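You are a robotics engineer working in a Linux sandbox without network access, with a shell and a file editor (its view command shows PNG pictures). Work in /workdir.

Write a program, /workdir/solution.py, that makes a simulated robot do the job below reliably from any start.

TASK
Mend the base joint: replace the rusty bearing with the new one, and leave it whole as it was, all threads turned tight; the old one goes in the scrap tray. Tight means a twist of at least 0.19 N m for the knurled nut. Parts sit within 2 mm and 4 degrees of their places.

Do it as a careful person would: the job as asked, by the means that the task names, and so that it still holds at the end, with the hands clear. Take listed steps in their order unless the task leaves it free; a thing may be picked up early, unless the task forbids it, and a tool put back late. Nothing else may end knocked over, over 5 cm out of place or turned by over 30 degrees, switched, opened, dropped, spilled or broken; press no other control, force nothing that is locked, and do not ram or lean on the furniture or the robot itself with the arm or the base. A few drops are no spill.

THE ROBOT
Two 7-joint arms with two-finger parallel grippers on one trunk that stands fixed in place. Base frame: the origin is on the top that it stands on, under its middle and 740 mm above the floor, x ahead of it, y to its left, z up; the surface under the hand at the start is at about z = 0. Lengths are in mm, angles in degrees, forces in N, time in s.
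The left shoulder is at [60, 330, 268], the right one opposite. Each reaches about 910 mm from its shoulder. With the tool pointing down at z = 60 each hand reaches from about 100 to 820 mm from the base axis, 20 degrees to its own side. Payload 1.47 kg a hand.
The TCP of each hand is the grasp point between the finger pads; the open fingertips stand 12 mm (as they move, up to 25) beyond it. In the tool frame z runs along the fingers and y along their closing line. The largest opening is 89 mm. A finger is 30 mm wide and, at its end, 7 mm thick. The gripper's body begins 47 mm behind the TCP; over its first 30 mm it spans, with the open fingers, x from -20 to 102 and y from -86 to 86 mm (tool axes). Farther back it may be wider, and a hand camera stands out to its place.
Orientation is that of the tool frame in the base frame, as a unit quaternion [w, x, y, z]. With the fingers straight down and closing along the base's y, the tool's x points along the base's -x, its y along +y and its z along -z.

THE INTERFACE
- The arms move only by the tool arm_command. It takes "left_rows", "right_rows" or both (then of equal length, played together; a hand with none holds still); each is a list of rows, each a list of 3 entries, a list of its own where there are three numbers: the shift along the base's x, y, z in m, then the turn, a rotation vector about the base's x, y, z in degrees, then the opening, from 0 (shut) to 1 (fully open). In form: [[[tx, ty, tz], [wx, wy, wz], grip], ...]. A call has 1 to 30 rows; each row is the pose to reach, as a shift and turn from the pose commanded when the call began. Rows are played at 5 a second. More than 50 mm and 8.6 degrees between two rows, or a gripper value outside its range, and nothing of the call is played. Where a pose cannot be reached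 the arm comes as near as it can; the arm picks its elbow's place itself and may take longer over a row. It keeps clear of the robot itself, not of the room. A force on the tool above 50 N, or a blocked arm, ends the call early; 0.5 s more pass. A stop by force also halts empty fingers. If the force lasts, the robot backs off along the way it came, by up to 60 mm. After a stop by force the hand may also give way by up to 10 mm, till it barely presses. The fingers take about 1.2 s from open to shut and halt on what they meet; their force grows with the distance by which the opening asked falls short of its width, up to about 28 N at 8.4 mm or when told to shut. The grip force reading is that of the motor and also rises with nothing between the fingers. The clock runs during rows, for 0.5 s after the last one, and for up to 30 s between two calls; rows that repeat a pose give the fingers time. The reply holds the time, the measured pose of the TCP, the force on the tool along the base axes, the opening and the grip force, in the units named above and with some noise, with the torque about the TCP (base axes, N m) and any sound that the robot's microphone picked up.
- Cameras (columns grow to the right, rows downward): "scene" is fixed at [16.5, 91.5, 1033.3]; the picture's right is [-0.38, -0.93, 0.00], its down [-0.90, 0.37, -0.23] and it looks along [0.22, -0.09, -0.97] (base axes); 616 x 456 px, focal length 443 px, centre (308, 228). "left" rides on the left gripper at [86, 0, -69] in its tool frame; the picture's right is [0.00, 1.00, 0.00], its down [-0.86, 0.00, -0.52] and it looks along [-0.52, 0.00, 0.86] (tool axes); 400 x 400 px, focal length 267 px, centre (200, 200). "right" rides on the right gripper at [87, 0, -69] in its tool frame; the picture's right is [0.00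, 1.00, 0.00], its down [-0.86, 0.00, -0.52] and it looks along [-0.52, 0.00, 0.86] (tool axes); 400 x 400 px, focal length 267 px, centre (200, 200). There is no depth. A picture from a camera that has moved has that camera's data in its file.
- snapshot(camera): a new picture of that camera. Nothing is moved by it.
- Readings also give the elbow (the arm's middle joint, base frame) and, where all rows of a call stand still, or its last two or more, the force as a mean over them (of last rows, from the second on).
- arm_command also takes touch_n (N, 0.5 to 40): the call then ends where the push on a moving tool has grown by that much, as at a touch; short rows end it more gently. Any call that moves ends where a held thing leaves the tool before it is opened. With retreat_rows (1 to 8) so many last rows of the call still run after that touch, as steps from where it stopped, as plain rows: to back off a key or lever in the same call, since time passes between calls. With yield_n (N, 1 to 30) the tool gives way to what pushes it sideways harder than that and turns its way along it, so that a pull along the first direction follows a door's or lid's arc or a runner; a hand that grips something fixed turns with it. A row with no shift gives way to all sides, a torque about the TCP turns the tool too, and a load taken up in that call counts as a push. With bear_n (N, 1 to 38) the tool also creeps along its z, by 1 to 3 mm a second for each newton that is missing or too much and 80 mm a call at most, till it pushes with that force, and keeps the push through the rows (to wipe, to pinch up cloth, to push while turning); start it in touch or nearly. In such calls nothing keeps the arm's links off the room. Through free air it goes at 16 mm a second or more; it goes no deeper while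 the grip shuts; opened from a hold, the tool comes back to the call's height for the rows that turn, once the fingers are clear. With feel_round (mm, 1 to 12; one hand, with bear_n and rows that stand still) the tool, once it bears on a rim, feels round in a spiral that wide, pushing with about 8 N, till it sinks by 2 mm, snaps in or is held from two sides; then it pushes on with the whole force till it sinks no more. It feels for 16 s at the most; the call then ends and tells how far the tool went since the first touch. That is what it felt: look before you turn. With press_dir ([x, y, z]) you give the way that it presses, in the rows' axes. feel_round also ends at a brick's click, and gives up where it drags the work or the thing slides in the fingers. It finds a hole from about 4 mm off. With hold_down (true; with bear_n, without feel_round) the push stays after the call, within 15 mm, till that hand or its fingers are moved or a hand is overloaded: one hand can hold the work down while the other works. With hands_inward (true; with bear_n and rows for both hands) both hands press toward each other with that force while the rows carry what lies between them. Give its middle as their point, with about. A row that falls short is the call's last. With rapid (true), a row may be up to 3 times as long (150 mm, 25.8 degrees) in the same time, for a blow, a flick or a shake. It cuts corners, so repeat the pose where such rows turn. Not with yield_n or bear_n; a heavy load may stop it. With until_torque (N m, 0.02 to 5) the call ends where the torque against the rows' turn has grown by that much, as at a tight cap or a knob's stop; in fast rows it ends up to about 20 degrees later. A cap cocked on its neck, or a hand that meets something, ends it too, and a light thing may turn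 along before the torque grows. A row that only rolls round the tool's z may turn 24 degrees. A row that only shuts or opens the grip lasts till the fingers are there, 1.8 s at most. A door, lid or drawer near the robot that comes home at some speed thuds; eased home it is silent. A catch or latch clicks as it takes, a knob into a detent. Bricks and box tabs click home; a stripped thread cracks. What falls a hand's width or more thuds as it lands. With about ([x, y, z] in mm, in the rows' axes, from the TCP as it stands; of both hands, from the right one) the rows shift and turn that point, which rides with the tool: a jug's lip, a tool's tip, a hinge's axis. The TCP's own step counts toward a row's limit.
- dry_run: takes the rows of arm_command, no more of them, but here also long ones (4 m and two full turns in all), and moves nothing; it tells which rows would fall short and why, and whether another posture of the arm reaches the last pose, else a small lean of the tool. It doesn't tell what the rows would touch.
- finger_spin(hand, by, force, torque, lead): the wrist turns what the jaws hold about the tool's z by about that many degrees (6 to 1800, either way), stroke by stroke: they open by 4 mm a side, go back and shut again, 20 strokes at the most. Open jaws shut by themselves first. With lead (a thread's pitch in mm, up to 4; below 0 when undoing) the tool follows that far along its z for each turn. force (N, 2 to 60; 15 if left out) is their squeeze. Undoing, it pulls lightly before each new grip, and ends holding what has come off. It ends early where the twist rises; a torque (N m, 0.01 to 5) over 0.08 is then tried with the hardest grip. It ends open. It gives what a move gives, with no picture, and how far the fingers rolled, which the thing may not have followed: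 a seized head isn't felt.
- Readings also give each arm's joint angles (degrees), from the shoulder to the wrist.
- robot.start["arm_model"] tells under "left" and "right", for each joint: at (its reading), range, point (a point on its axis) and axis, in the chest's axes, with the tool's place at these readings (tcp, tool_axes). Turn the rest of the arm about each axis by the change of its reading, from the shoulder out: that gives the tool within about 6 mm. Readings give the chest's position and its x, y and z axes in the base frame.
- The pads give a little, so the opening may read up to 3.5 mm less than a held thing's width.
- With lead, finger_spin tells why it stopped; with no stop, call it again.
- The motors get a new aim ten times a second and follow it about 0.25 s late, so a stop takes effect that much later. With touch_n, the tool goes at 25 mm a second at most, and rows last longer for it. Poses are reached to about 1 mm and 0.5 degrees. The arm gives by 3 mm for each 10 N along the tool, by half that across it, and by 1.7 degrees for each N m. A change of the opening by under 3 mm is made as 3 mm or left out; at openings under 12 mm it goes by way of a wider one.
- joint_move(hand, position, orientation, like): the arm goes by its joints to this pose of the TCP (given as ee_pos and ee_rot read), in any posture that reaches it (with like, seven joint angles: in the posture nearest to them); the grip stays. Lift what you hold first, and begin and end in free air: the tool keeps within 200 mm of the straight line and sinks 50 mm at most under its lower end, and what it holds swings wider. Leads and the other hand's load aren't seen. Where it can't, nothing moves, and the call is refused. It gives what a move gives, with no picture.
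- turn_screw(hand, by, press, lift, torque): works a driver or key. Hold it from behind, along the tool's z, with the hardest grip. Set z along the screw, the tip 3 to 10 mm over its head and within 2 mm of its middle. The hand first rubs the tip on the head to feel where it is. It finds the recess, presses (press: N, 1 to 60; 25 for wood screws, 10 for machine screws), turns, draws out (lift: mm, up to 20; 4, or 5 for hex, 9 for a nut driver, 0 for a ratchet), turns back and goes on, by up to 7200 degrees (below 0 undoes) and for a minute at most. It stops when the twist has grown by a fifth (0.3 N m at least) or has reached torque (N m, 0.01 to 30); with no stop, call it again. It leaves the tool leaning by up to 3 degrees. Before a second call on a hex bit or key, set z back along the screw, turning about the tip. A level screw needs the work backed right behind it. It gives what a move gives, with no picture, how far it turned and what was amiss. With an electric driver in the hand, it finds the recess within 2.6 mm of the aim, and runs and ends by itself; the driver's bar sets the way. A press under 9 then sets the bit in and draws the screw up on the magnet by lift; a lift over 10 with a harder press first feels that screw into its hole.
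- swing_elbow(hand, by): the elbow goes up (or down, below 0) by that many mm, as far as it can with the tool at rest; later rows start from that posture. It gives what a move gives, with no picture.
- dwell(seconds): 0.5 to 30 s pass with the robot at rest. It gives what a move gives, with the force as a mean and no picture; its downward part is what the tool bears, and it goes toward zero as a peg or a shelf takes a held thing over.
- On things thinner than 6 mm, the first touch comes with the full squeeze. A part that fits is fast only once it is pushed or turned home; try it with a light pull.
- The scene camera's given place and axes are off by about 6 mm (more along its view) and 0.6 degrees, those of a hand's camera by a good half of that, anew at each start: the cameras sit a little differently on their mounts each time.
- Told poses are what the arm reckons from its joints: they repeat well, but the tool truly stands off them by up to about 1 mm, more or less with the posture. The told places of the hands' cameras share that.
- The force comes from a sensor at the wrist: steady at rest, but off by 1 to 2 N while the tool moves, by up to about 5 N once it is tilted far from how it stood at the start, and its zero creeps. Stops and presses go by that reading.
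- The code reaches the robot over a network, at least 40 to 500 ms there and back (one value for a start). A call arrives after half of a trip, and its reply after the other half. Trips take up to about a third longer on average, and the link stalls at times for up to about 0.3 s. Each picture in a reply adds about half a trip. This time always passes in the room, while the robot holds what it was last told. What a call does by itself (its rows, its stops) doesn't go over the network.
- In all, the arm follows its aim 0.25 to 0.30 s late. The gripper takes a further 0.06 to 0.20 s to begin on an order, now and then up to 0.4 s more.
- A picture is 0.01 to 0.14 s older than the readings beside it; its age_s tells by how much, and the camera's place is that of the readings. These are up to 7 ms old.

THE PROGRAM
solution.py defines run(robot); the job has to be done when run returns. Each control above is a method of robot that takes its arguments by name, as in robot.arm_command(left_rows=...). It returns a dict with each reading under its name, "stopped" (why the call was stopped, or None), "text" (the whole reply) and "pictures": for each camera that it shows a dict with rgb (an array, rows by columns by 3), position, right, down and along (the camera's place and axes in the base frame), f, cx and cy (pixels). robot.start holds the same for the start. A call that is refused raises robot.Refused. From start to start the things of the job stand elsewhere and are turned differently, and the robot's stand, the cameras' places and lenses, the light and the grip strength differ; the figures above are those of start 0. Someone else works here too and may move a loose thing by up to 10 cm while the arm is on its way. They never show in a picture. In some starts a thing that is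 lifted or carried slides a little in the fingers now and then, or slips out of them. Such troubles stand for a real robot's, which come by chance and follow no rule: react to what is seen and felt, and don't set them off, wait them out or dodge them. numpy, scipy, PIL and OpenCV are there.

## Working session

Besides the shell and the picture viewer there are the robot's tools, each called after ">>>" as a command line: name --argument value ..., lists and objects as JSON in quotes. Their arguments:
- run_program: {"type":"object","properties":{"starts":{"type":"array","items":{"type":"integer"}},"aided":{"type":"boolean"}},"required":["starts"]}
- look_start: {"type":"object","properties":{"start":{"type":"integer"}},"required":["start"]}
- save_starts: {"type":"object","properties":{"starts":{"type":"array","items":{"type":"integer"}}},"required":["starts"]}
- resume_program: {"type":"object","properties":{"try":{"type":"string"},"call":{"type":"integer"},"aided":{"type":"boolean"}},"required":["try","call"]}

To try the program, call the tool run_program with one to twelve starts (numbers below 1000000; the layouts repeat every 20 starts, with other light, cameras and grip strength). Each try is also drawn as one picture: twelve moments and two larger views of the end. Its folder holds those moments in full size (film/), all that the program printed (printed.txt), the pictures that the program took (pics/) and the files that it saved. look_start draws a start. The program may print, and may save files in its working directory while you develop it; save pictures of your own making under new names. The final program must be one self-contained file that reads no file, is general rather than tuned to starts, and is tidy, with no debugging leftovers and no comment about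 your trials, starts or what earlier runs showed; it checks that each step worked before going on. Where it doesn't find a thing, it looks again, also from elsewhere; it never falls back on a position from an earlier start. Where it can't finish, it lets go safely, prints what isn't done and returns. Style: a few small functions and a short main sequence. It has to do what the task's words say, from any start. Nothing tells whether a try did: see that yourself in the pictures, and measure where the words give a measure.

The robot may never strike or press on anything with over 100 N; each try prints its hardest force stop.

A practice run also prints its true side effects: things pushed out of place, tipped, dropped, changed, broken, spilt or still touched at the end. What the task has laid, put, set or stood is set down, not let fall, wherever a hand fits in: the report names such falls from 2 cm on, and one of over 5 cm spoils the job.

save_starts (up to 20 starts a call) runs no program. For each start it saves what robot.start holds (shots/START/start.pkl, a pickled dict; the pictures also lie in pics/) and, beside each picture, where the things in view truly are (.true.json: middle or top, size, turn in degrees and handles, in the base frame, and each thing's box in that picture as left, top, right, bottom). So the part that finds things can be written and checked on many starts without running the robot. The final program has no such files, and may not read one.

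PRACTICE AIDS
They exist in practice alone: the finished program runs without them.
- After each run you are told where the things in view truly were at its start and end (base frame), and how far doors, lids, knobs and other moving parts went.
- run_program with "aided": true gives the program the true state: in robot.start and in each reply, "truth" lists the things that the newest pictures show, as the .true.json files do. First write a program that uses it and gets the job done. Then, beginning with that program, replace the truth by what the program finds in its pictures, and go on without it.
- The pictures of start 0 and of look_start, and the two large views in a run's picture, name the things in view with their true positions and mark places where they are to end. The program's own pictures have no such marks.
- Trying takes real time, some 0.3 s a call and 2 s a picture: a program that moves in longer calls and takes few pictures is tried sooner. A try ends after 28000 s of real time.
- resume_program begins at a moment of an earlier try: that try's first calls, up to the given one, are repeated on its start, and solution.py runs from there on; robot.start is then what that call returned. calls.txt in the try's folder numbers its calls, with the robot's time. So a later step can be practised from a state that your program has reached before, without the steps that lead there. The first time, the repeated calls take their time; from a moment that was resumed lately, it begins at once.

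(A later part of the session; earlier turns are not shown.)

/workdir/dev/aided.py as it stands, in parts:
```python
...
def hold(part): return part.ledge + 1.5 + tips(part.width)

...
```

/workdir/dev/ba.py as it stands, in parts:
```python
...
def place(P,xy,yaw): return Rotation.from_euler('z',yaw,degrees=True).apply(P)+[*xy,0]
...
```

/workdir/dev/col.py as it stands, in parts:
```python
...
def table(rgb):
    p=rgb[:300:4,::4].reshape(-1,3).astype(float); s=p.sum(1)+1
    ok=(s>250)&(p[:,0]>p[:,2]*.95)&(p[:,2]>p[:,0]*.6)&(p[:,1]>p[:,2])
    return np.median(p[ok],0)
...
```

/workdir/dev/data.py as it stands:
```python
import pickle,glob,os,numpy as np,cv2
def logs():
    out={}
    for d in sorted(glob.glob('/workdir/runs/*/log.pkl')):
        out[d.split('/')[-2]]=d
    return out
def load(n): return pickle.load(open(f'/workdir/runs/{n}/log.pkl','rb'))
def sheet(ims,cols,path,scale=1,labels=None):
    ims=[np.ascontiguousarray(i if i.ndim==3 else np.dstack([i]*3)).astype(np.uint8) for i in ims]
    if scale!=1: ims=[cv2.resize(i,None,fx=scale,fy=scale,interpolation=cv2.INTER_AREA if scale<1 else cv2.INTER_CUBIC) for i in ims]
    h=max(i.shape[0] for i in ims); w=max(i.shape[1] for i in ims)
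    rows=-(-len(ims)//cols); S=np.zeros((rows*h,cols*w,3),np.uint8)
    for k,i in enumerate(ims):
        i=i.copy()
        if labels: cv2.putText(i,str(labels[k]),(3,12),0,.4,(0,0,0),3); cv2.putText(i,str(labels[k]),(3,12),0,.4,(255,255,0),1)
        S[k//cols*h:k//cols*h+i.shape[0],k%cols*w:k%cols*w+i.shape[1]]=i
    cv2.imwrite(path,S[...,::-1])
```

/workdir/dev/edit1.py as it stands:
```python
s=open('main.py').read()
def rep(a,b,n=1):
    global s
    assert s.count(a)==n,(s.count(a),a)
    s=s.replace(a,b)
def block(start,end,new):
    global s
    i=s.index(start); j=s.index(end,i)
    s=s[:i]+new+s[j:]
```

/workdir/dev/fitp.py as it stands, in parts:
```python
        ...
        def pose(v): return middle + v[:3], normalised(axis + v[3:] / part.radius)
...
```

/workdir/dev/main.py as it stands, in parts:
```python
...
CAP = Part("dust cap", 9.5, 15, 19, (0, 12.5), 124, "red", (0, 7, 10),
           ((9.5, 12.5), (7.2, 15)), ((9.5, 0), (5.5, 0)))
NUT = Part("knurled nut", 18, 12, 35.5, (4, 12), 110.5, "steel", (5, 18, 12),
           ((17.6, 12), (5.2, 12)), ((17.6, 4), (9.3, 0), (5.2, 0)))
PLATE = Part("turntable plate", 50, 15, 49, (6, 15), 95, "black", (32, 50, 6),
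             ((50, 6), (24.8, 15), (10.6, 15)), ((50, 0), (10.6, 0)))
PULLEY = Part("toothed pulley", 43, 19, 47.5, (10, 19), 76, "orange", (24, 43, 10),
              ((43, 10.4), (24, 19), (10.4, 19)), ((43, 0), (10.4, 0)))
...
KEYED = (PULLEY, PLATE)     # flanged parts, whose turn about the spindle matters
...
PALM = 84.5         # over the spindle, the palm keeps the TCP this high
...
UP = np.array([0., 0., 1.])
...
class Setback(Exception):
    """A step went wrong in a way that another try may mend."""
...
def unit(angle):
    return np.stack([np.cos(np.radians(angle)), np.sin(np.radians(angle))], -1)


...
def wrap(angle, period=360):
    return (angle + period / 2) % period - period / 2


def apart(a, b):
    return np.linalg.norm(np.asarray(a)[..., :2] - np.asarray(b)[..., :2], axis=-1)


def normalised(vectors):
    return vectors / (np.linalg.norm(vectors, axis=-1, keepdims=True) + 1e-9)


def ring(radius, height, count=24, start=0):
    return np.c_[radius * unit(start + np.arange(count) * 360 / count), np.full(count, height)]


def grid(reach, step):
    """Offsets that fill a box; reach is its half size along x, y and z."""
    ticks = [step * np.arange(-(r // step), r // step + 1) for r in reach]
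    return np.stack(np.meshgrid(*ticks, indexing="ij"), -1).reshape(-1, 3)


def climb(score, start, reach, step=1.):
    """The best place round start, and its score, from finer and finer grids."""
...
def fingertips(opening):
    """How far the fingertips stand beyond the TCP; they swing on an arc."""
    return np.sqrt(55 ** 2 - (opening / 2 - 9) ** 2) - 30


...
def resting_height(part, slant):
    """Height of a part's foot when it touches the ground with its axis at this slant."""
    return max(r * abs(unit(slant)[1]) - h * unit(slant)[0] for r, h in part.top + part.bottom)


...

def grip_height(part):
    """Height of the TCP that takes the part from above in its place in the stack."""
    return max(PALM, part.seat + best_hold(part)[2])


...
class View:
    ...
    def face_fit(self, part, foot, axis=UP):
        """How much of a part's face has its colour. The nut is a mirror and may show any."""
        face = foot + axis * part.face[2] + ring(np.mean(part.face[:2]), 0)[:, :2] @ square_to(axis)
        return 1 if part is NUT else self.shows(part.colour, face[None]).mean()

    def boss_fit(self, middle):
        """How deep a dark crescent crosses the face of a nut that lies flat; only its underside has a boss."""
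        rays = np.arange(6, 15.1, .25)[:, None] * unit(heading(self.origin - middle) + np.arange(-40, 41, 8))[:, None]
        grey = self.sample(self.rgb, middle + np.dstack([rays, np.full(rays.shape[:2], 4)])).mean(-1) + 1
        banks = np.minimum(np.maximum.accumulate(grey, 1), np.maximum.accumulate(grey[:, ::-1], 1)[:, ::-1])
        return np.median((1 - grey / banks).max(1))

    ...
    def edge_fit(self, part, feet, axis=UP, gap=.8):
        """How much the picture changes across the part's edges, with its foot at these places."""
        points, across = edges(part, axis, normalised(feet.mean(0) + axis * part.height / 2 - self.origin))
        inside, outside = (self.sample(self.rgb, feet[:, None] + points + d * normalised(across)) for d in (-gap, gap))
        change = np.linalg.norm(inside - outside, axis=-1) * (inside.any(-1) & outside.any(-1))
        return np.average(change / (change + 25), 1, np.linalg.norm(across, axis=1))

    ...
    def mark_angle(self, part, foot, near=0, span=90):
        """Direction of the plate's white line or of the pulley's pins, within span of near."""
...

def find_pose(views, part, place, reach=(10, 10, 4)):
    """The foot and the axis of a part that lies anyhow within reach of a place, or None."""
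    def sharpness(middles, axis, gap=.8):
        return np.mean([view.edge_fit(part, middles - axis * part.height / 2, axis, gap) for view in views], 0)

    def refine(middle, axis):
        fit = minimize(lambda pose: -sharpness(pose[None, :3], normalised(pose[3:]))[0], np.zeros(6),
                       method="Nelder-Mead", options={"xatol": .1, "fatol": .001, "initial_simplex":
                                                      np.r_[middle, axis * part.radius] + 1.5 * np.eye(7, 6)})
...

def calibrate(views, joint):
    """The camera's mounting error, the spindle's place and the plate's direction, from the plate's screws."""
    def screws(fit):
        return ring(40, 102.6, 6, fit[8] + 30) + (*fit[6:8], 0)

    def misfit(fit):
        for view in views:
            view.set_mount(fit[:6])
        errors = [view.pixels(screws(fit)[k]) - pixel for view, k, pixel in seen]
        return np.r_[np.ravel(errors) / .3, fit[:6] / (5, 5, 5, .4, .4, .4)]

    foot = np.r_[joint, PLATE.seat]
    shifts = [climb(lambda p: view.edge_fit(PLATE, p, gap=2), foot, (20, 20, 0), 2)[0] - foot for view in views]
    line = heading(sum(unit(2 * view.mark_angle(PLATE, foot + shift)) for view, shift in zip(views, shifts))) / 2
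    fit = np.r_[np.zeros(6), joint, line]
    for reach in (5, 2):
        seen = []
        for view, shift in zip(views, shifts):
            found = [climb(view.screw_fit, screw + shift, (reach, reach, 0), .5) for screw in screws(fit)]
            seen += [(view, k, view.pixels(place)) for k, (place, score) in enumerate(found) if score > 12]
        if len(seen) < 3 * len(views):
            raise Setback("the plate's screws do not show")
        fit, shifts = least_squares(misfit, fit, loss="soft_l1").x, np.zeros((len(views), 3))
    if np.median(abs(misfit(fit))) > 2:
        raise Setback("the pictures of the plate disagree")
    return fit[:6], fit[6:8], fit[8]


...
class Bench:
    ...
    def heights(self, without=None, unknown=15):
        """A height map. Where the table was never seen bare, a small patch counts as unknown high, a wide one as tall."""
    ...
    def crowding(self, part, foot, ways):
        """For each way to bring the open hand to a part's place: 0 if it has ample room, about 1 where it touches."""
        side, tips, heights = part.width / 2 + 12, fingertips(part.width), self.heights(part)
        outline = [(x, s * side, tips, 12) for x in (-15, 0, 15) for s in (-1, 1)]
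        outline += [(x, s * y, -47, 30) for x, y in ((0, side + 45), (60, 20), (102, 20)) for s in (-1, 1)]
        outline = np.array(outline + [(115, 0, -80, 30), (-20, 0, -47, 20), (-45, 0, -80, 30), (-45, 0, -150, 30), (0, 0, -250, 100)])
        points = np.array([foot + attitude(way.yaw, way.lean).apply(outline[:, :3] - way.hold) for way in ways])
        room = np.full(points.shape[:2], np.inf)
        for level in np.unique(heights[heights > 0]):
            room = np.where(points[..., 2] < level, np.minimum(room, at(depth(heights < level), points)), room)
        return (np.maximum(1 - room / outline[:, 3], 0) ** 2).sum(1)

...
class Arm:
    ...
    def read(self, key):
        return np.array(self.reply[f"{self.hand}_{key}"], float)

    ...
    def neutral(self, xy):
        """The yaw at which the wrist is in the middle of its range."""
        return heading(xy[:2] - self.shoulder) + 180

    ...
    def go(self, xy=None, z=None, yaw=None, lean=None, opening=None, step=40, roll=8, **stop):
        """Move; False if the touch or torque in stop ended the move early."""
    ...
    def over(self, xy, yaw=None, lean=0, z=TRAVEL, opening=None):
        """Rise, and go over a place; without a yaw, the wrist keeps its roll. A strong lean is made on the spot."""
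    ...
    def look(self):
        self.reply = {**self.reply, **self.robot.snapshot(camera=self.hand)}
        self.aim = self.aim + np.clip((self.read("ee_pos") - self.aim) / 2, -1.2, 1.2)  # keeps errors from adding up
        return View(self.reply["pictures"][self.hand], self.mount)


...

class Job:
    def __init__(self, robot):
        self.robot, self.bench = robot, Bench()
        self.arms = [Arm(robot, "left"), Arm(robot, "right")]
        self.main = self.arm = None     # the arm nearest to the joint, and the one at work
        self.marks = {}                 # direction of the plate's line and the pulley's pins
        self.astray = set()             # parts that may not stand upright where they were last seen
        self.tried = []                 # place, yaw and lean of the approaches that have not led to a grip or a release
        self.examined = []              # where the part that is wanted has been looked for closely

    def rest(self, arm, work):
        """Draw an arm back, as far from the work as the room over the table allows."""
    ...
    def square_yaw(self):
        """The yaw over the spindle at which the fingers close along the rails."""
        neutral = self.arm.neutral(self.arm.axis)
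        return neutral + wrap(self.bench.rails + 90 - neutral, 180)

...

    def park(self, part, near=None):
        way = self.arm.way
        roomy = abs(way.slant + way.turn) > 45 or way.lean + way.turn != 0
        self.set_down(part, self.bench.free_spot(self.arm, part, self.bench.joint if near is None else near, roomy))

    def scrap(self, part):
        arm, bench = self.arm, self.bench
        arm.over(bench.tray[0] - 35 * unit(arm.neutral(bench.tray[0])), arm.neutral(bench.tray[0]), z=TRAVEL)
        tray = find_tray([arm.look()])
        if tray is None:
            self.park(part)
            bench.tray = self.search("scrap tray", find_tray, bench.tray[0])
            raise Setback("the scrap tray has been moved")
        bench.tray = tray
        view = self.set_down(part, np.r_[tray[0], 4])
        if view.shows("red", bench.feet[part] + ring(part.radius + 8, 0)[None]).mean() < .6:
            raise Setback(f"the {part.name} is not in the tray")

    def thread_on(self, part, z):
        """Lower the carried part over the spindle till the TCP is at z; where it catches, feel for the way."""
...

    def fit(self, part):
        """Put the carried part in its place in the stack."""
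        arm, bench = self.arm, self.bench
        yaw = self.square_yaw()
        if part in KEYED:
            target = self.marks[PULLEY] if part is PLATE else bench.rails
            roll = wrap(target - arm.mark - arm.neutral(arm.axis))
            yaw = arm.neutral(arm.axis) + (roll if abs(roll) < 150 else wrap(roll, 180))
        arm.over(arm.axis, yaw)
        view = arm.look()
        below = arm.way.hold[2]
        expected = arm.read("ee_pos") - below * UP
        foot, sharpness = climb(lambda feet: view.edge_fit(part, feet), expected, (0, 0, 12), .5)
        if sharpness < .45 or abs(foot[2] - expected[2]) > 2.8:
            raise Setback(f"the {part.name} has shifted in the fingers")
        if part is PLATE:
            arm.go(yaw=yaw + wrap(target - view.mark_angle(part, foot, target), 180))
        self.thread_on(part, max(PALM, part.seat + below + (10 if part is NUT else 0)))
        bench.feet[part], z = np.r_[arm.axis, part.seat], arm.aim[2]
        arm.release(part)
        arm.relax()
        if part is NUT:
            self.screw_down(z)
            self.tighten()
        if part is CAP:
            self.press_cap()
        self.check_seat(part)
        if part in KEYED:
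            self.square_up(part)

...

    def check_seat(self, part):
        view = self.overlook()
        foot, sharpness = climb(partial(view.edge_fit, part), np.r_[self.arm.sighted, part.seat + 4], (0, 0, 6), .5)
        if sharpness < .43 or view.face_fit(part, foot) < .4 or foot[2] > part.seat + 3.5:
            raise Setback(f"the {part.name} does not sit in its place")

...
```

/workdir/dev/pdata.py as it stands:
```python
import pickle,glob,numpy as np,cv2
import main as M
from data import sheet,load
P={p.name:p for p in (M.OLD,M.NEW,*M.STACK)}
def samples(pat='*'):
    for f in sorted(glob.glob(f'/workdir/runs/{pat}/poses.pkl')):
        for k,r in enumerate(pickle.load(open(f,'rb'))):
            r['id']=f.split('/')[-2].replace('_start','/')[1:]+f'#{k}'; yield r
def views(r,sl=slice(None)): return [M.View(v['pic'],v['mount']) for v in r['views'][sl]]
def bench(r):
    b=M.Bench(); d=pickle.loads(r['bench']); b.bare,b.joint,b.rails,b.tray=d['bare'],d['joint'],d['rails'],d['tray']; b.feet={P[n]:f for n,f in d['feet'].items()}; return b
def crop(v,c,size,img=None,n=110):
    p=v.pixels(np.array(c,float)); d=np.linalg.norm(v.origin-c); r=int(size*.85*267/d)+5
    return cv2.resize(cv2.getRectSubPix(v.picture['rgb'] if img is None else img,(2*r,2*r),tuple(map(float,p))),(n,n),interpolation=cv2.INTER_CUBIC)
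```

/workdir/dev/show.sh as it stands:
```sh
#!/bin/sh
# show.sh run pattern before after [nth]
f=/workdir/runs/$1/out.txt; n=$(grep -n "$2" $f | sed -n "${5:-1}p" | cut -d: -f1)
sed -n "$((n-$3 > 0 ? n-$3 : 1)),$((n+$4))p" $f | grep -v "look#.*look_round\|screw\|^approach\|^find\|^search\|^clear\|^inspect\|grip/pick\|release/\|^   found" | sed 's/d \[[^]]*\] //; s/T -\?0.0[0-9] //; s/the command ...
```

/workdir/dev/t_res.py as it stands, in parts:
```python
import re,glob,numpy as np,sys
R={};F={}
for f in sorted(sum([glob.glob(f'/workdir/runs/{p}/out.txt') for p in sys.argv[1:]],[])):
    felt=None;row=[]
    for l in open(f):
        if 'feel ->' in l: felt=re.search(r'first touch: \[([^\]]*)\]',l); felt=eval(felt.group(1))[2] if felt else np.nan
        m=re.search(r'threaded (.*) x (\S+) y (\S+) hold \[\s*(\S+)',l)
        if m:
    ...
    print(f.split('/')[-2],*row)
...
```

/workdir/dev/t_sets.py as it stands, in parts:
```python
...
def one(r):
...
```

>>> run_program --starts '[60,61,62,63,64,65,66,67,68,70,71,78]' --aided true

```text
start 60: the program ran to its end; ended at 805 s after 516 calls; force stops 0; side effects: none; picture: runs/034_start60/film.png
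truly, at the start (base frame, mm): new bearing middle [170.0, 210.0, 7.0], turned 60.0 degrees; toothed pulley middle [310.0, 80.0, 88.0], turned -90.0 degrees; turntable plate middle [310.0, 80.0, 103.0], turned -90.0 degrees; knurled nut middle [310.0, 80.0, 117.0], turned -90.0 degrees; dust cap middle [310.0, 80.0, 132.0], turned -90.0 degrees; rusty bearing middle [310.0, 80.0, 59.0], turned -90.0 degrees; joint scrap top [407.0, -160.0, 4.0], turned -86.0 degrees; scrap tray middle [407.0, -160.0, 11.0], turned -86.0 degrees; base joint leaflet middle [591.0, 15.0, 133.0], turned -84.0 degrees
truly, at the end (base frame, mm): new bearing middle [310.0, 80.0, 59.0], turned 116.0 degrees; toothed pulley middle [310.0, 80.0, 88.0], turned -90.0 degrees; turntable plate middle [310.0, 80.0, 103.0], turned -90.0 degrees; knurled nut middle [310.0, 80.0, 117.0], turned 179.0 degrees; dust cap middle [310.0, 80.0, 132.0], turned -30.0 degrees; rusty bearing middle [407.0, -164.0, 11.0], turned -19.0 degrees; joint scrap top [408.0, -159.0, 4.0], turned -86.0 degrees
Trying again: the left arm did not get there (stopped in row 1 (left hand): the held thing left the tool; the
Trying again: the left arm did not get there (stopped in row 4 (left hand): the held thing left the tool; the
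The joint is mended.

start 61: the program ran to its end; ended at 661 s after 397 calls; force stops 0; side effects: none; picture: runs/034_start61/film.png
truly, at the start (base frame, mm): new bearing middle [589.0, 353.0, 7.0], turned -49.0 degrees; toothed pulley middle [347.0, 120.0, 88.0], turned -135.0 degrees; turntable plate middle [347.0, 120.0, 103.0], turned -135.0 degrees; knurled nut middle [347.0, 120.0, 117.0], turned -135.0 degrees; dust cap middle [347.0, 120.0, 132.0], turned -135.0 degrees; rusty bearing middle [347.0, 120.0, 59.0], turned -135.0 degrees; joint scrap top [134.0, -47.0, 4.0], turned -134.0 degrees; base joint leaflet middle [566.0, 0.0, 133.0], turned -146.0 degrees
truly, at the end (base frame, mm): new bearing middle [346.0, 120.0, 59.0], turned -97.0 degrees; toothed pulley middle [347.0, 120.0, 88.0], turned -136.0 degrees; turntable plate middle [347.0, 120.0, 103.0], turned -136.0 degrees; knurled nut middle [347.0, 120.0, 117.0], turned 63.0 degrees; dust cap middle [347.0, 120.0, 132.0], turned -165.0 degrees; rusty bearing middle [134.0, -44.0, 11.0], turned -154.0 degrees; joint scrap top [134.0, -47.0, 4.0], turned -134.0 degrees
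The joint is mended.

start 62: the program ran to its end; ended at 706 s after 391 calls; force stops 0; side effects: none; picture: runs/034_start62/film.png
truly, at the start (base frame, mm): new bearing middle [552.0, 243.0, 7.0], turned -97.0 degrees; toothed pulley middle [347.0, 191.0, 88.0], turned -135.0 degrees; turntable plate middle [347.0, 191.0, 103.0], turned -135.0 degrees; knurled nut middle [347.0, 191.0, 117.0], turned -135.0 degrees; dust cap middle [347.0, 191.0, 132.0], turned -135.0 degrees; joint scrap top [190.0, 51.0, 4.0], turned -156.0 degrees; base joint leaflet middle [522.0, -38.0, 133.0], turned -139.0 degrees; scrap tray middle [190.0, 51.0, 11.0], turned -156.0 degrees
truly, at the end (base frame, mm): turntable plate middle [346.0, 191.0, 103.0], turned -134.0 degrees; knurled nut middle [347.0, 191.0, 117.0], turned -173.0 degrees; dust cap middle [347.0, 191.0, 132.0], turned 180.0 degrees; rusty bearing middle [190.0, 52.0, 11.0], turned -155.0 degrees; joint scrap top [191.0, 51.0, 4.0], turned -156.0 degrees
The joint is mended.

start 63: the program ran to its end; ended at 673 s after 419 calls; force stops 0; side effects: none; picture: runs/034_start63/film.png
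truly, at the start (base frame, mm): new bearing middle [365.0, 213.0, 7.0], turned -77.0 degrees; toothed pulley middle [360.0, 30.0, 88.0], turned -90.0 degrees; turntable plate middle [360.0, 30.0, 103.0], turned -90.0 degrees; knurled nut middle [360.0, 30.0, 117.0], turned -90.0 degrees; dust cap middle [360.0, 30.0, 132.0], turned -90.0 degrees; rusty bearing middle [360.0, 30.0, 59.0], turned -90.0 degrees; joint scrap top [388.0, -240.0, 4.0], turned -90.0 degrees; scrap tray middle [388.0, -240.0, 11.0], turned -90.0 degrees; base joint leaflet middle [606.0, 135.0, 133.0], turned -95.0 degrees
truly, at the end (base frame, mm): new bearing middle [360.0, 30.0, 59.0], turned -56.0 degrees; toothed pulley middle [360.0, 30.0, 88.0], turned -90.0 degrees; turntable plate middle [360.0, 30.0, 103.0], turned -90.0 degrees; knurled nut middle [360.0, 30.0, 117.0], turned -38.0 degrees; dust cap middle [360.0, 30.0, 132.0], turned 0.0 degrees; rusty bearing middle [387.0, -243.0, 11.0], turned -75.0 degrees; joint scrap top [388.0, -240.0, 4.0], turned -90.0 degrees
Trying again: the brass spacer has been moved.
The joint is mended.

start 64: the program ran to its end; ended at 796 s after 445 calls; force stops 0; side effects: none; picture: runs/034_start64/film.png
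truly, at the start (base frame, mm): new bearing middle [164.0, 242.0, 7.0], turned 0.0 degrees; toothed pulley middle [210.0, 80.0, 88.0], turned -90.0 degrees; turntable plate middle [210.0, 80.0, 103.0], turned -90.0 degrees; knurled nut middle [210.0, 80.0, 117.0], turned -90.0 degrees; dust cap middle [210.0, 80.0, 132.0], turned -90.0 degrees; rusty bearing middle [210.0, 80.0, 59.0], turned -90.0 degrees; joint scrap top [273.0, -209.0, 4.0], turned -66.0 degrees; grease carton middle [515.0, 570.0, 40.0], turned -94.0 degrees; base joint leaflet middle [489.0, 26.0, 133.0], turned -95.0 degrees; scrap tray middle [273.0, -209.0, 11.0], turned -66.0 degrees
truly, at the end (base frame, mm): new bearing middle [210.0, 80.0, 59.0], turned -47.0 degrees; toothed pulley middle [210.0, 80.0, 88.0], turned -90.0 degrees; turntable plate middle [210.0, 80.0, 103.0], turned -90.0 degrees; knurled nut middle [210.0, 80.0, 117.0], turned 140.0 degrees; dust cap middle [210.0, 80.0, 132.0], turned -15.0 degrees; rusty bearing middle [272.0, -211.0, 11.0], turned -30.0 degrees; joint scrap top [274.0, -209.0, 4.0], turned -66.0 degrees
Trying again: the new bearing has been moved.
The joint is mended.

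start 65: the program ran to its end; ended at 741 s after 404 calls; force stops 0; side effects: none; picture: runs/034_start65/film.png
truly, at the start (base frame, mm): new bearing middle [191.0, 129.0, 7.0], turned -148.0 degrees; toothed pulley middle [360.0, 30.0, 88.0], turned -90.0 degrees; turntable plate middle [360.0, 30.0, 103.0], turned -90.0 degrees; knurled nut middle [360.0, 30.0, 117.0], turned -90.0 degrees; dust cap middle [360.0, 30.0, 132.0], turned -90.0 degrees; joint scrap top [388.0, -162.0, 4.0], turned -95.0 degrees; scrap tray middle [388.0, -162.0, 11.0], turned -95.0 degrees; base joint leaflet middle [656.0, -47.0, 133.0], turned -90.0 degrees
truly, at the end (base frame, mm): toothed pulley middle [360.0, 30.0, 88.0], turned -90.0 degrees; turntable plate middle [360.0, 30.0, 103.0], turned -90.0 degrees; knurled nut middle [360.0, 30.0, 117.0], turned 143.0 degrees; dust cap middle [360.0, 30.0, 132.0], turned 15.0 degrees; rusty bearing middle [385.0, -163.0, 11.0], turned -77.0 degrees; joint scrap top [389.0, -161.0, 4.0], turned -95.0 degrees
The joint is mended.

start 66: the program ran to its end; ended at 672 s after 402 calls; force stops 0; side effects: none; picture: runs/034_start66/film.png
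truly, at the start (base frame, mm): new bearing middle [192.0, 204.0, 7.0], turned -90.0 degrees; toothed pulley middle [260.0, 30.0, 88.0], turned -90.0 degrees; turntable plate middle [260.0, 30.0, 103.0], turned -90.0 degrees; knurled nut middle [260.0, 30.0, 117.0], turned -90.0 degrees; dust cap middle [260.0, 30.0, 132.0], turned -90.0 degrees; joint scrap top [322.0, -220.0, 4.0], turned -96.0 degrees; base joint leaflet middle [551.0, 106.0, 133.0], turned -88.0 degrees; scrap tray middle [322.0, -220.0, 11.0], turned -96.0 degrees
truly, at the end (base frame, mm): toothed pulley middle [260.0, 30.0, 88.0], turned -91.0 degrees; turntable plate middle [260.0, 30.0, 103.0], turned -91.0 degrees; knurled nut middle [260.0, 30.0, 117.0], turned -160.0 degrees; dust cap middle [260.0, 30.0, 132.0], turned -59.0 degrees; rusty bearing middle [320.0, -224.0, 11.0], turned -68.0 degrees; joint scrap top [322.0, -220.0, 4.0], turned -96.0 degrees
The joint is mended.

start 67: the program ran to its end; ended at 768 s after 420 calls; force stops 0; side effects: none; picture: runs/034_start67/film.png
truly, at the start (base frame, mm): new bearing middle [284.0, 228.0, 7.0], turned -124.0 degrees; toothed pulley middle [310.0, -20.0, 88.0], turned -90.0 degrees; turntable plate middle [310.0, -20.0, 103.0], turned -90.0 degrees; knurled nut middle [310.0, -20.0, 117.0], turned -90.0 degrees; dust cap middle [310.0, -20.0, 132.0], turned -90.0 degrees; joint scrap top [277.0, -268.0, 4.0], turned -115.0 degrees; scrap tray middle [277.0, -268.0, 11.0], turned -115.0 degrees; base joint leaflet middle [596.0, -88.0, 133.0], turned -91.0 degrees
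truly, at the end (base frame, mm): new bearing middle [310.0, -20.0, 59.0], turned -100.0 degrees; brass spacer middle [310.0, -20.0, 71.0], turned -150.0 degrees; toothed pulley middle [310.0, -19.0, 88.0], turned -90.0 degrees; turntable plate middle [310.0, -20.0, 103.0], turned -91.0 degrees; knurled nut middle [310.0, -20.0, 117.0], turned 103.0 degrees; dust cap middle [310.0, -20.0, 132.0], turned -150.0 degrees; rusty bearing middle [274.0, -270.0, 11.0], turned -89.0 degrees; joint scrap top [277.0, -268.0, 4.0], turned -115.0 degrees
The joint is mended.

start 68: the program ran to its end; ended at 768 s after 444 calls; force stops 0; side effects: none; picture: runs/034_start68/film.png
truly, at the start (base frame, mm): new bearing middle [408.0, 21.0, 7.0], turned 37.0 degrees; toothed pulley middle [347.0, 120.0, 88.0], turned -135.0 degrees; turntable plate middle [347.0, 120.0, 103.0], turned -135.0 degrees; knurled nut middle [347.0, 120.0, 117.0], turned -135.0 degrees; dust cap middle [347.0, 120.0, 132.0], turned -135.0 degrees; joint scrap top [194.0, -28.0, 4.0], turned -160.0 degrees; base joint leaflet middle [604.0, -1.0, 133.0], turned -139.0 degrees; scrap tray middle [194.0, -28.0, 11.0], turned -160.0 degrees
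truly, at the end (base frame, mm): turntable plate middle [347.0, 121.0, 103.0], turned -134.0 degrees; knurled nut middle [347.0, 120.0, 117.0], turned 65.0 degrees; dust cap middle [347.0, 120.0, 132.0], turned -165.0 degrees; rusty bearing middle [194.0, -27.0, 11.0], turned -159.0 degrees; joint scrap top [194.0, -29.0, 4.0], turned -160.0 degrees
Trying again: the fingers missed the new bearing.
The joint is mended.

start 70: the program ran to its end; ended at 821 s after 399 calls; force stops 0; side effects: none; picture: runs/034_start70/film.png
truly, at the start (base frame, mm): new bearing middle [203.0, 222.0, 7.0], turned 115.0 degrees; turntable plate middle [160.0, 30.0, 103.0], turned -90.0 degrees; knurled nut middle [160.0, 30.0, 117.0], turned -90.0 degrees; dust cap middle [160.0, 30.0, 132.0], turned -90.0 degrees; joint scrap top [277.0, -244.0, 4.0], turned -88.0 degrees; base joint leaflet middle [459.0, -25.0, 133.0], turned -92.0 degrees; scrap tray middle [277.0, -244.0, 11.0], turned -88.0 degrees
truly, at the end (base frame, mm): toothed pulley middle [160.0, 30.0, 88.0], turned -90.0 degrees; turntable plate middle [160.0, 30.0, 103.0], turned -90.0 degrees; knurled nut middle [160.0, 30.0, 117.0], turned -86.0 degrees; dust cap middle [160.0, 30.0, 132.0], turned 156.0 degrees; rusty bearing middle [273.0, -245.0, 11.0], turned -128.0 degrees; joint scrap top [277.0, -244.0, 4.0], turned -88.0 degrees
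The joint is mended.

start 71: the program ran to its end; ended at 721 s after 407 calls; force stops 0; side effects: none; picture: runs/034_start71/film.png
truly, at the start (base frame, mm): new bearing middle [350.0, 187.0, 7.0], turned 57.0 degrees; turntable plate middle [260.0, 30.0, 103.0], turned -90.0 degrees; knurled nut middle [260.0, 30.0, 117.0], turned -90.0 degrees; dust cap middle [260.0, 30.0, 132.0], turned -90.0 degrees; joint scrap top [220.0, -196.0, 4.0], turned -97.0 degrees; base joint leaflet middle [537.0, -94.0, 133.0], turned -82.0 degrees; scrap tray middle [220.0, -196.0, 11.0], turned -97.0 degrees
truly, at the end (base frame, mm): toothed pulley middle [260.0, 30.0, 88.0], turned -90.0 degrees; turntable plate middle [260.0, 30.0, 103.0], turned -90.0 degrees; knurled nut middle [260.0, 30.0, 117.0], turned 157.0 degrees; dust cap middle [260.0, 30.0, 132.0], turned 161.0 degrees; rusty bearing middle [217.0, -198.0, 11.0], turned -65.0 degrees; joint scrap top [220.0, -196.0, 4.0], turned -97.0 degrees
The joint is mended.

start 78: the program ran to its end; ended at 749 s after 462 calls; force stops 0; side effects: none; picture: runs/034_start78/film.png
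truly, at the start (base frame, mm): new bearing middle [212.0, 261.0, 7.0], turned 23.0 degrees; turntable plate middle [210.0, 80.0, 103.0], turned -90.0 degrees; knurled nut middle [210.0, 80.0, 117.0], turned -90.0 degrees; dust cap middle [210.0, 80.0, 132.0], turned -90.0 degrees; joint scrap top [270.0, -214.0, 4.0], turned -81.0 degrees; base joint leaflet middle [456.0, 144.0, 133.0], turned -80.0 degrees; scrap tray middle [270.0, -214.0, 11.0], turned -81.0 degrees
truly, at the end (base frame, mm): toothed pulley middle [210.0, 80.0, 88.0], turned -90.0 degrees; turntable plate middle [210.0, 80.0, 103.0], turned -89.0 degrees; knurled nut middle [210.0, 80.0, 117.0], turned 113.0 degrees; dust cap middle [210.0, 80.0, 132.0], turned -15.0 degrees; rusty bearing middle [268.0, -215.0, 11.0], turned -61.0 degrees; joint scrap top [271.0, -214.0, 4.0], turned -81.0 degrees
Trying again: the fingers missed the new bearing.
The joint is mended.
```

```bash
cd /workdir; python dev/t_res.py '034*' | tail -6; for r in 034_start68 034_start78 032_start54; do dev/show.sh $r "fingers missed" 4 6 | grep -v swung | cut -c1-170; echo; done; cp dev/main.py dev/main_v5.py; grep -h "tighten" runs/034*/out.txt | grep -c . ; grep -h "ODD" runs/034*/out.txt | grep -v "look_round\|untangle" | wc -l
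```

```text
new bearing 12 [0.03 0.08 0.   0.  ] [0.32 0.25]
brass spacer 12 [0.02 0.23 0.17 0.17] [0.64 0.46]
toothed pulley 12 [-0.08  0.18  0.08  0.08] [0.65 0.38]
turntable plate 12 [-0.51  0.23  0.    0.  ] [0.34 0.29]
knurled nut 12 [0.83 0.31 0.25 0.17] [0.41 0.28]
dust cap 12 [0.25 0.4  0.42 0.25] [0.82 0.4 ]
   way 0 45 0 0 [-16.    0.   24.6]
   go 399 l pick_up 6 -> True pos [403.4  24.2  84.4] yaw 0 lean 45 F [-0.2  0.3  0.3] open 65.3  
   look#31 pick_up:new bearing at [403.4  24.2  84.4] [408.0, 21.0, 7.0] yaw 37.0 tilt 0
   go 402 l pick_up 5 -> False pos [404.1  23.   60.9] yaw -0 lean 45 F [-0.2  0.4  0.1] open 65.3  
Trying again: the fingers missed the new bearing.

   go 418 l pick_up 6 -> True pos [279.  639.8  79.7] yaw 0 lean 0 F [ 0.1 -0.2 -0.5] open 64.8  
   look#33 pick_up:new bearing at [279.  639.8  79.7] [281.0, 639.0, 7.0] yaw 35.0 tilt 0
   go 422 l pick_up 5 -> True pos [278.8 639.5  25.2] yaw 0 lean 0 F [ 0.  -0.1 -0.3] open 64.8  
Trying again: the fingers missed the new bearing.

   go 671 l pick_up 6 -> True pos [204.5  31.6  81.5] yaw 0 lean 0 F [0.  0.  0.1] open 36.7  
   look#48 pick_up:dust cap at [204.5  31.6  81.5] [206.0, 31.0, 8.0] yaw -49.0 tilt 0
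   go 675 l pick_up 5 -> True pos [205.   30.5  26.4] yaw -0 lean 0 F [ 0.2  0.1 -0.1] open 36.7  
Trying again: the fingers missed the dust cap.

12
21
```

```bash
cd /workdir; dev/show.sh 034_start68 "fingers missed" 8 34 | grep -v swung | cut -c1-170; for r in 031_start48 027_start28; do grep -A14 "^move \['new" runs/$r/out.txt | grep "way\|dry" ; done; cd dev; python - <<'E'
from data import *
L=load('034_start68')
sheet([L[k]['pic']['rgb'] for k in (31,32,36)],3,'/tmp/a.png')
E
```

```text
   way 0 45 0 0 [-16.    0.   24.6]
   go 399 l pick_up 6 -> True pos [403.4  24.2  84.4] yaw 0 lean 45 F [-0.2  0.3  0.3] open 65.3  
   look#31 pick_up:new bearing at [403.4  24.2  84.4] [408.0, 21.0, 7.0] yaw 37.0 tilt 0
   go 402 l pick_up 5 -> False pos [404.1  23.   60.9] yaw -0 lean 45 F [-0.2  0.4  0.1] open 65.3  
Trying again: the fingers missed the new bearing.
   pose new bearing near [410.  20.   0.] 4 views -> (([408.3,  19.9,   0.9]), [0.0, 0.0, 1.0]) true [408.0, 21.0, 7.0] yaw 37.0 tilt 0 7s
   way 30 45 0 0 [-16.    0.   24.6]
   go 442 l pick_up 6 -> True pos [402.8  21.2  84.5] yaw 30 lean 45 F [0.  0.  0.4] open 64.8 ODD [-50.7 -43.6  98.6 155.  -28.4 -18.8  82. ] 
   look#40 pick_up:new bearing at [402.8  21.2  84.5] [408.0, 21.0, 7.0] yaw 37.0 tilt 0
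   go 444 l pick_up  -> True pos [401.5  21.2  84.7] yaw 30 lean 45 F [0.  0.1 0.3] open 64.8 ODD [-50.4 -43.6  98.5 155.1 -28.3 -18.8  82. ] 
   go 446 l pick_up 5 -> True pos [401.6  21.3  29.6] yaw 30 lean 45 F [-0.1  0.2  0.3] open 64.8 ODD [-59.  -54.7 110.9 153.  -22.3 -27.4  86.4] 
   go 450 l lift/pick_up 15 -> True pos [401.3  21.7  49.6] yaw 30 lean 45 F [ 0.1  0.1 -0.7] open 46.8 ODD [-56.4 -50.4 106.9 154.2 -24.1 -24.5  84.3] 
set_down ['new bearing', ([535, 310,   0])] t=450.0
   go 456 l over/approach/set_down  -> True pos [529.2 311.2 185.1] yaw -15 lean 45 F [-0.2  0.3 -0.8] open 46.8 ODD [  28.7  -10.2  -19.6  145.4   97.2    3.  -105.3] 
   way -15 45 0 0 [-16.1  -0.   24.6]
   go 463 l set_down/park 4 -> False pos [529.2 311.7  29.6] yaw -15 lean 45 F [0.2 0.4 0.5] open 46.8 ODD [  23.4   17.1  -21.7  140.6  144.9   26.1 -153.7] 
   look#41 set_down/park:new bearing at [535.  310.3 129.5] [536.0, 310.0, 7.0] yaw 32.0 tilt 0
   way 0 0 0 0 [ 0.   0.  24.6]
   way 15 45 0 0 [-16.    0.   24.6]
   dry no [ 244.6 -130.7   28.8] 76 45
   way 0 45 0 0 [-16.5   0.   24.2]
   way 30 45 0 0 [-16.    0.   24.6]
```

View /tmp/a.png

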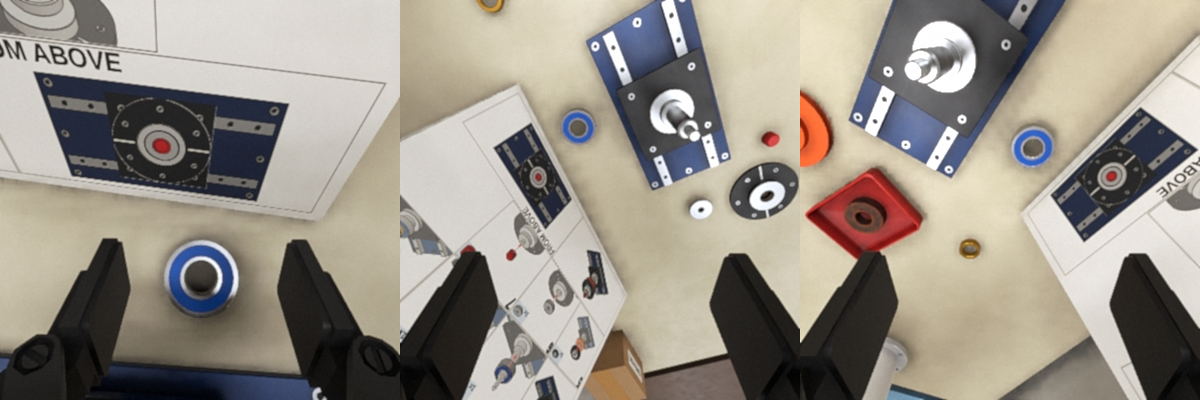

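```bash
cd /workdir/dev; awk 'length>120 {print FILENAME": "FNR": "length": "$0}' main.py; python -m pyflakes main.py 2>&1 | head; python - <<'E'
import ast,re
s=open('main.py').read(); t=ast.parse(s)
names=[n.name for n in ast.walk(t) if isinstance(n,(ast.FunctionDef,ast.ClassDef))]+[x.id for n in t.body if isinstance(n,ast.Assign) for tt in n.targets for x in ast.walk(tt) if isinstance(x,ast.Name)]
print([n for n in names if len(re.findall(r'\b'+n+r'\b',s))<2])
print(sorted([(n.end_lineno-n.lineno+1,n.name) for n in ast.walk(t) if isinstance(n,ast.FunctionDef)])[-12:])
print([n.name for n in ast.walk(t) if isinstance(n,(ast.FunctionDef,ast.ClassDef)) and not ast.get_docstring(n) and n.end_lineno-n.lineno>4])
E
```

```text
main.py: 216: 124:         """The smooth, pale regions of the picture that are about as yellow as the yellowest; walls and paper are greyer."""
main.py: 273: 121:             inside, outside = (places[:, None] + points + height * UP for points in (disc, ring(part.radius + 9, 0, 18)))
main.py: 429: 122:         """A height map. Where the table was never seen bare, a small patch counts as unknown high, a wide one as tall."""
main.py: 465: 121:         """A place at least span from the shoulder over which the hand can roll round, clear of walls and tall things."""
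main.py: 475: 134:         outline = np.array(outline + [(115, 0, -80, 30), (-20, 0, -47, 20), (-45, 0, -80, 30), (-45, 0, -150, 30), (0, 0, -250, 100)])
python3.13: No module named pyflakes
[]
[(16, 'screw_down'), (17, 'approach'), (17, 'search'), (18, 'unscrew'), (19, 'thread_on'), (21, 'move'), (22, 'pick_up'), (24, 'go'), (25, 'set_down'), (26, 'calibrate'), (29, 'find_pose'), (29, 'fit')]
['Job', 'run', '__init__', '__init__', '__init__', 'scrap']
```

```bash
cd /workdir/dev; cat > e.py <<'E'
exec(open('edit1.py').read())
rep('''"""The smooth, pale regions of the picture that are about as yellow as the yellowest; walls and paper are greyer."""''',
    '''"""The smooth, pale regions that are about as yellow as the yellowest; walls and paper are greyer."""''')
rep('''            inside, outside = (places[:, None] + points + height * UP for points in (disc, ring(part.radius + 9, 0, 18)))
''','''            inside, outside = places[:, None] + disc + height * UP, places[:, None] + ring(part.radius + 9, height, 18)
''')
rep('''"""A height map. Where the table was never seen bare, a small patch counts as unknown high, a wide one as tall."""''',
    '''"""A height map. Of the patches never seen bare, small ones count as unknown high and wide ones as tall."""''')
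rep('''"""A place at least span from the shoulder over which the hand can roll round, clear of walls and tall things."""''',
    '''"""A place at least span from the shoulder where the hand can roll round, clear of walls and tall things."""''')
rep('''        side, tips, heights = part.width / 2 + 12, fingertips(part.width), self.heights(part)
        outline = [(x, s * side, tips, 12) for x in (-15, 0, 15) for s in (-1, 1)]
        outline += [(x, s * y, -47, 30) for x, y in ((0, side + 45), (60, 20), (102, 20)) for s in (-1, 1)]
        outline = np.array(outline + [(115, 0, -80, 30), (-20, 0, -47, 20), (-45, 0, -80, 30), (-45, 0, -150, 30), (0, 0, -250, 100)])
''','''        outline, heights = hand_outline(part), self.heights(part)
''')
rep('''def grip_height(part):''','''def hand_outline(part):
    """Points of the hand as it opens round a part, in the tool's axes, each with the room that it needs."""
    side = part.width / 2 + 12
    fingers = [(x, s * side, fingertips(part.width), 12) for x in (-15, 0, 15) for s in (-1, 1)]
    palm = [(x, s * y, -47, 30) for x, y in ((0, side + 45), (60, 20), (102, 20)) for s in (-1, 1)]
    wrist = [(115, 0, -80, 30), (-20, 0, -47, 20), (-45, 0, -80, 30), (-45, 0, -150, 30), (0, 0, -250, 100)]
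    return np.array(fingers + palm + wrist)


def grip_height(part):''')
block('''def find_pose(views''','''def calibrate(views''','''def outline_fit(views, part, middles, axis, gap=.8):
    """How sharply the edges of a part show in all views, with its middle at these places."""
    return np.mean([view.edge_fit(part, middles - axis * part.height / 2, axis, gap) for view in views], 0)


def rough_poses(views, part, place, reach):
    """Middles and axes with which a part may rest within reach of a place, the likeliest first."""
    guesses = []
    for tilt in (0, 15, 30) + (55, 90) * bool(place[2] < 5) + (162, 180) * (part in (NUT, CAP)):
        for axis in ring(unit(tilt)[1], unit(tilt)[0], 1 + int(23 * unit(tilt)[1])):
            middles = place + UP * (resting_height(part, tilt) + axis[2] * part.height / 2) + grid(reach, 2)
            scores = outline_fit(views, part, middles, axis, 1.5)
            guesses.append((scores.max(), middles[scores.argmax()], axis))
    return [guess[1:] for guess in sorted(guesses, key=lambda guess: -guess[0])]


def refine_pose(views, part, middle, axis):
    """The score, the middle and the axis of the best pose near a rough one."""
    simplex = np.r_[middle, axis * part.radius] + 1.5 * np.eye(7, 6)
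    fit = minimize(lambda pose: -outline_fit(views, part, pose[None, :3], normalised(pose[3:]))[0], simplex[-1],
                   method="Nelder-Mead", options={"xatol": .1, "fatol": .001, "initial_simplex": simplex})
    return -fit.fun, fit.x[:3], normalised(fit.x[3:])


def find_pose(views, part, place, reach=(10, 10, 4)):
    """The foot and the axis of a part that lies anyhow within reach of a place, or None."""
    fits = [refine_pose(views, part, *guess) for guess in rough_poses(views, part, place, reach)[:8]]
    score, middle, axis = max(fits, key=lambda fit: fit[0])
    if abs(axis[2]) > .8:
        if part is NUT:
            side = -1 if np.mean([view.boss_fit(middle) for view in views]) > .1 else 1
            score, middle, axis = refine_pose(views, part, middle, axis * np.sign(axis[2]) * side)
        plumb = UP * np.sign(axis[2])
        flat, flat_score = climb(partial(outline_fit, views, part, axis=plumb), middle, (4, 4, 4))
        if flat_score > score - .03 or apart(axis, UP) * part.radius < 2.5:
            middle, axis = flat, plumb
    foot = middle - axis * part.height / 2
    coloured = axis[2] < .8 or np.mean([view.face_fit(part, foot, axis) for view in views]) > .35
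    return (foot, axis) if score > .53 and coloured else None


''')
block('''    def fit(self, part):''','''        self.thread_on(part, max(PALM''','''    def line_up(self, part):
        """Bring the carried part over the spindle, turned as it is to sit, and see that it is still held straight."""
        arm, yaw = self.arm, self.square_yaw()
        target = self.marks[PULLEY] if part is PLATE else self.bench.rails
        if part in KEYED:
            roll = wrap(target - arm.mark - arm.neutral(arm.axis))
            yaw = arm.neutral(arm.axis) + (roll if abs(roll) < 150 else wrap(roll, 180))
        arm.over(arm.axis, yaw)
        view = arm.look()
        expected = arm.read("ee_pos") - arm.way.hold[2] * UP
        foot, sharpness = climb(partial(view.edge_fit, part), expected, (0, 0, 12), .5)
        if sharpness < .45 or abs(foot[2] - expected[2]) > 2.8:
            raise Setback(f"the {part.name} has shifted in the fingers")
        if part is PLATE:
            arm.go(yaw=yaw + wrap(target - view.mark_angle(part, foot, target), 180))

    def fit(self, part):
        """Put the carried part in its place in the stack."""
        arm, bench = self.arm, self.bench
        self.line_up(part)
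''')
rep('''max(PALM, part.seat + below + (10 if''','''max(PALM, part.seat + arm.way.hold[2] + (10 if''')
rep('''class Job:
''','''class Job:
    """The steps of the repair, and what is known of the parts between them."""

''')
rep('''    def scrap(self, part):
''','''    def scrap(self, part):
        """Set the carried part down in the scrap tray, and see that it lies there."""
''')
rep('''    def park(self, part, near=None):
''','''    def park(self, part, near=None):
        """Set the carried part down on a free spot of the table."""
''')
rep('''    def check_seat(self, part):
''','''    def check_seat(self, part):
        """See that the part sits at its height on the spindle."""
''')
open('main.py','w').write(s)
E
python t_sets.py "r['id'].startswith(('29/','31/','21/3#'))" | md5sum; python e.py; python t_sets.py "r['id'].startswith(('29/','31/','21/3#'))" | md5sum;  awk 'length>120 {print FILENAME": "FNR": "length": "$0}' main.py; cp main.py ../solution.py
```

```text
1ccf056ca906578a4e88202637ac1063  -
1ccf056ca906578a4e88202637ac1063  -
```

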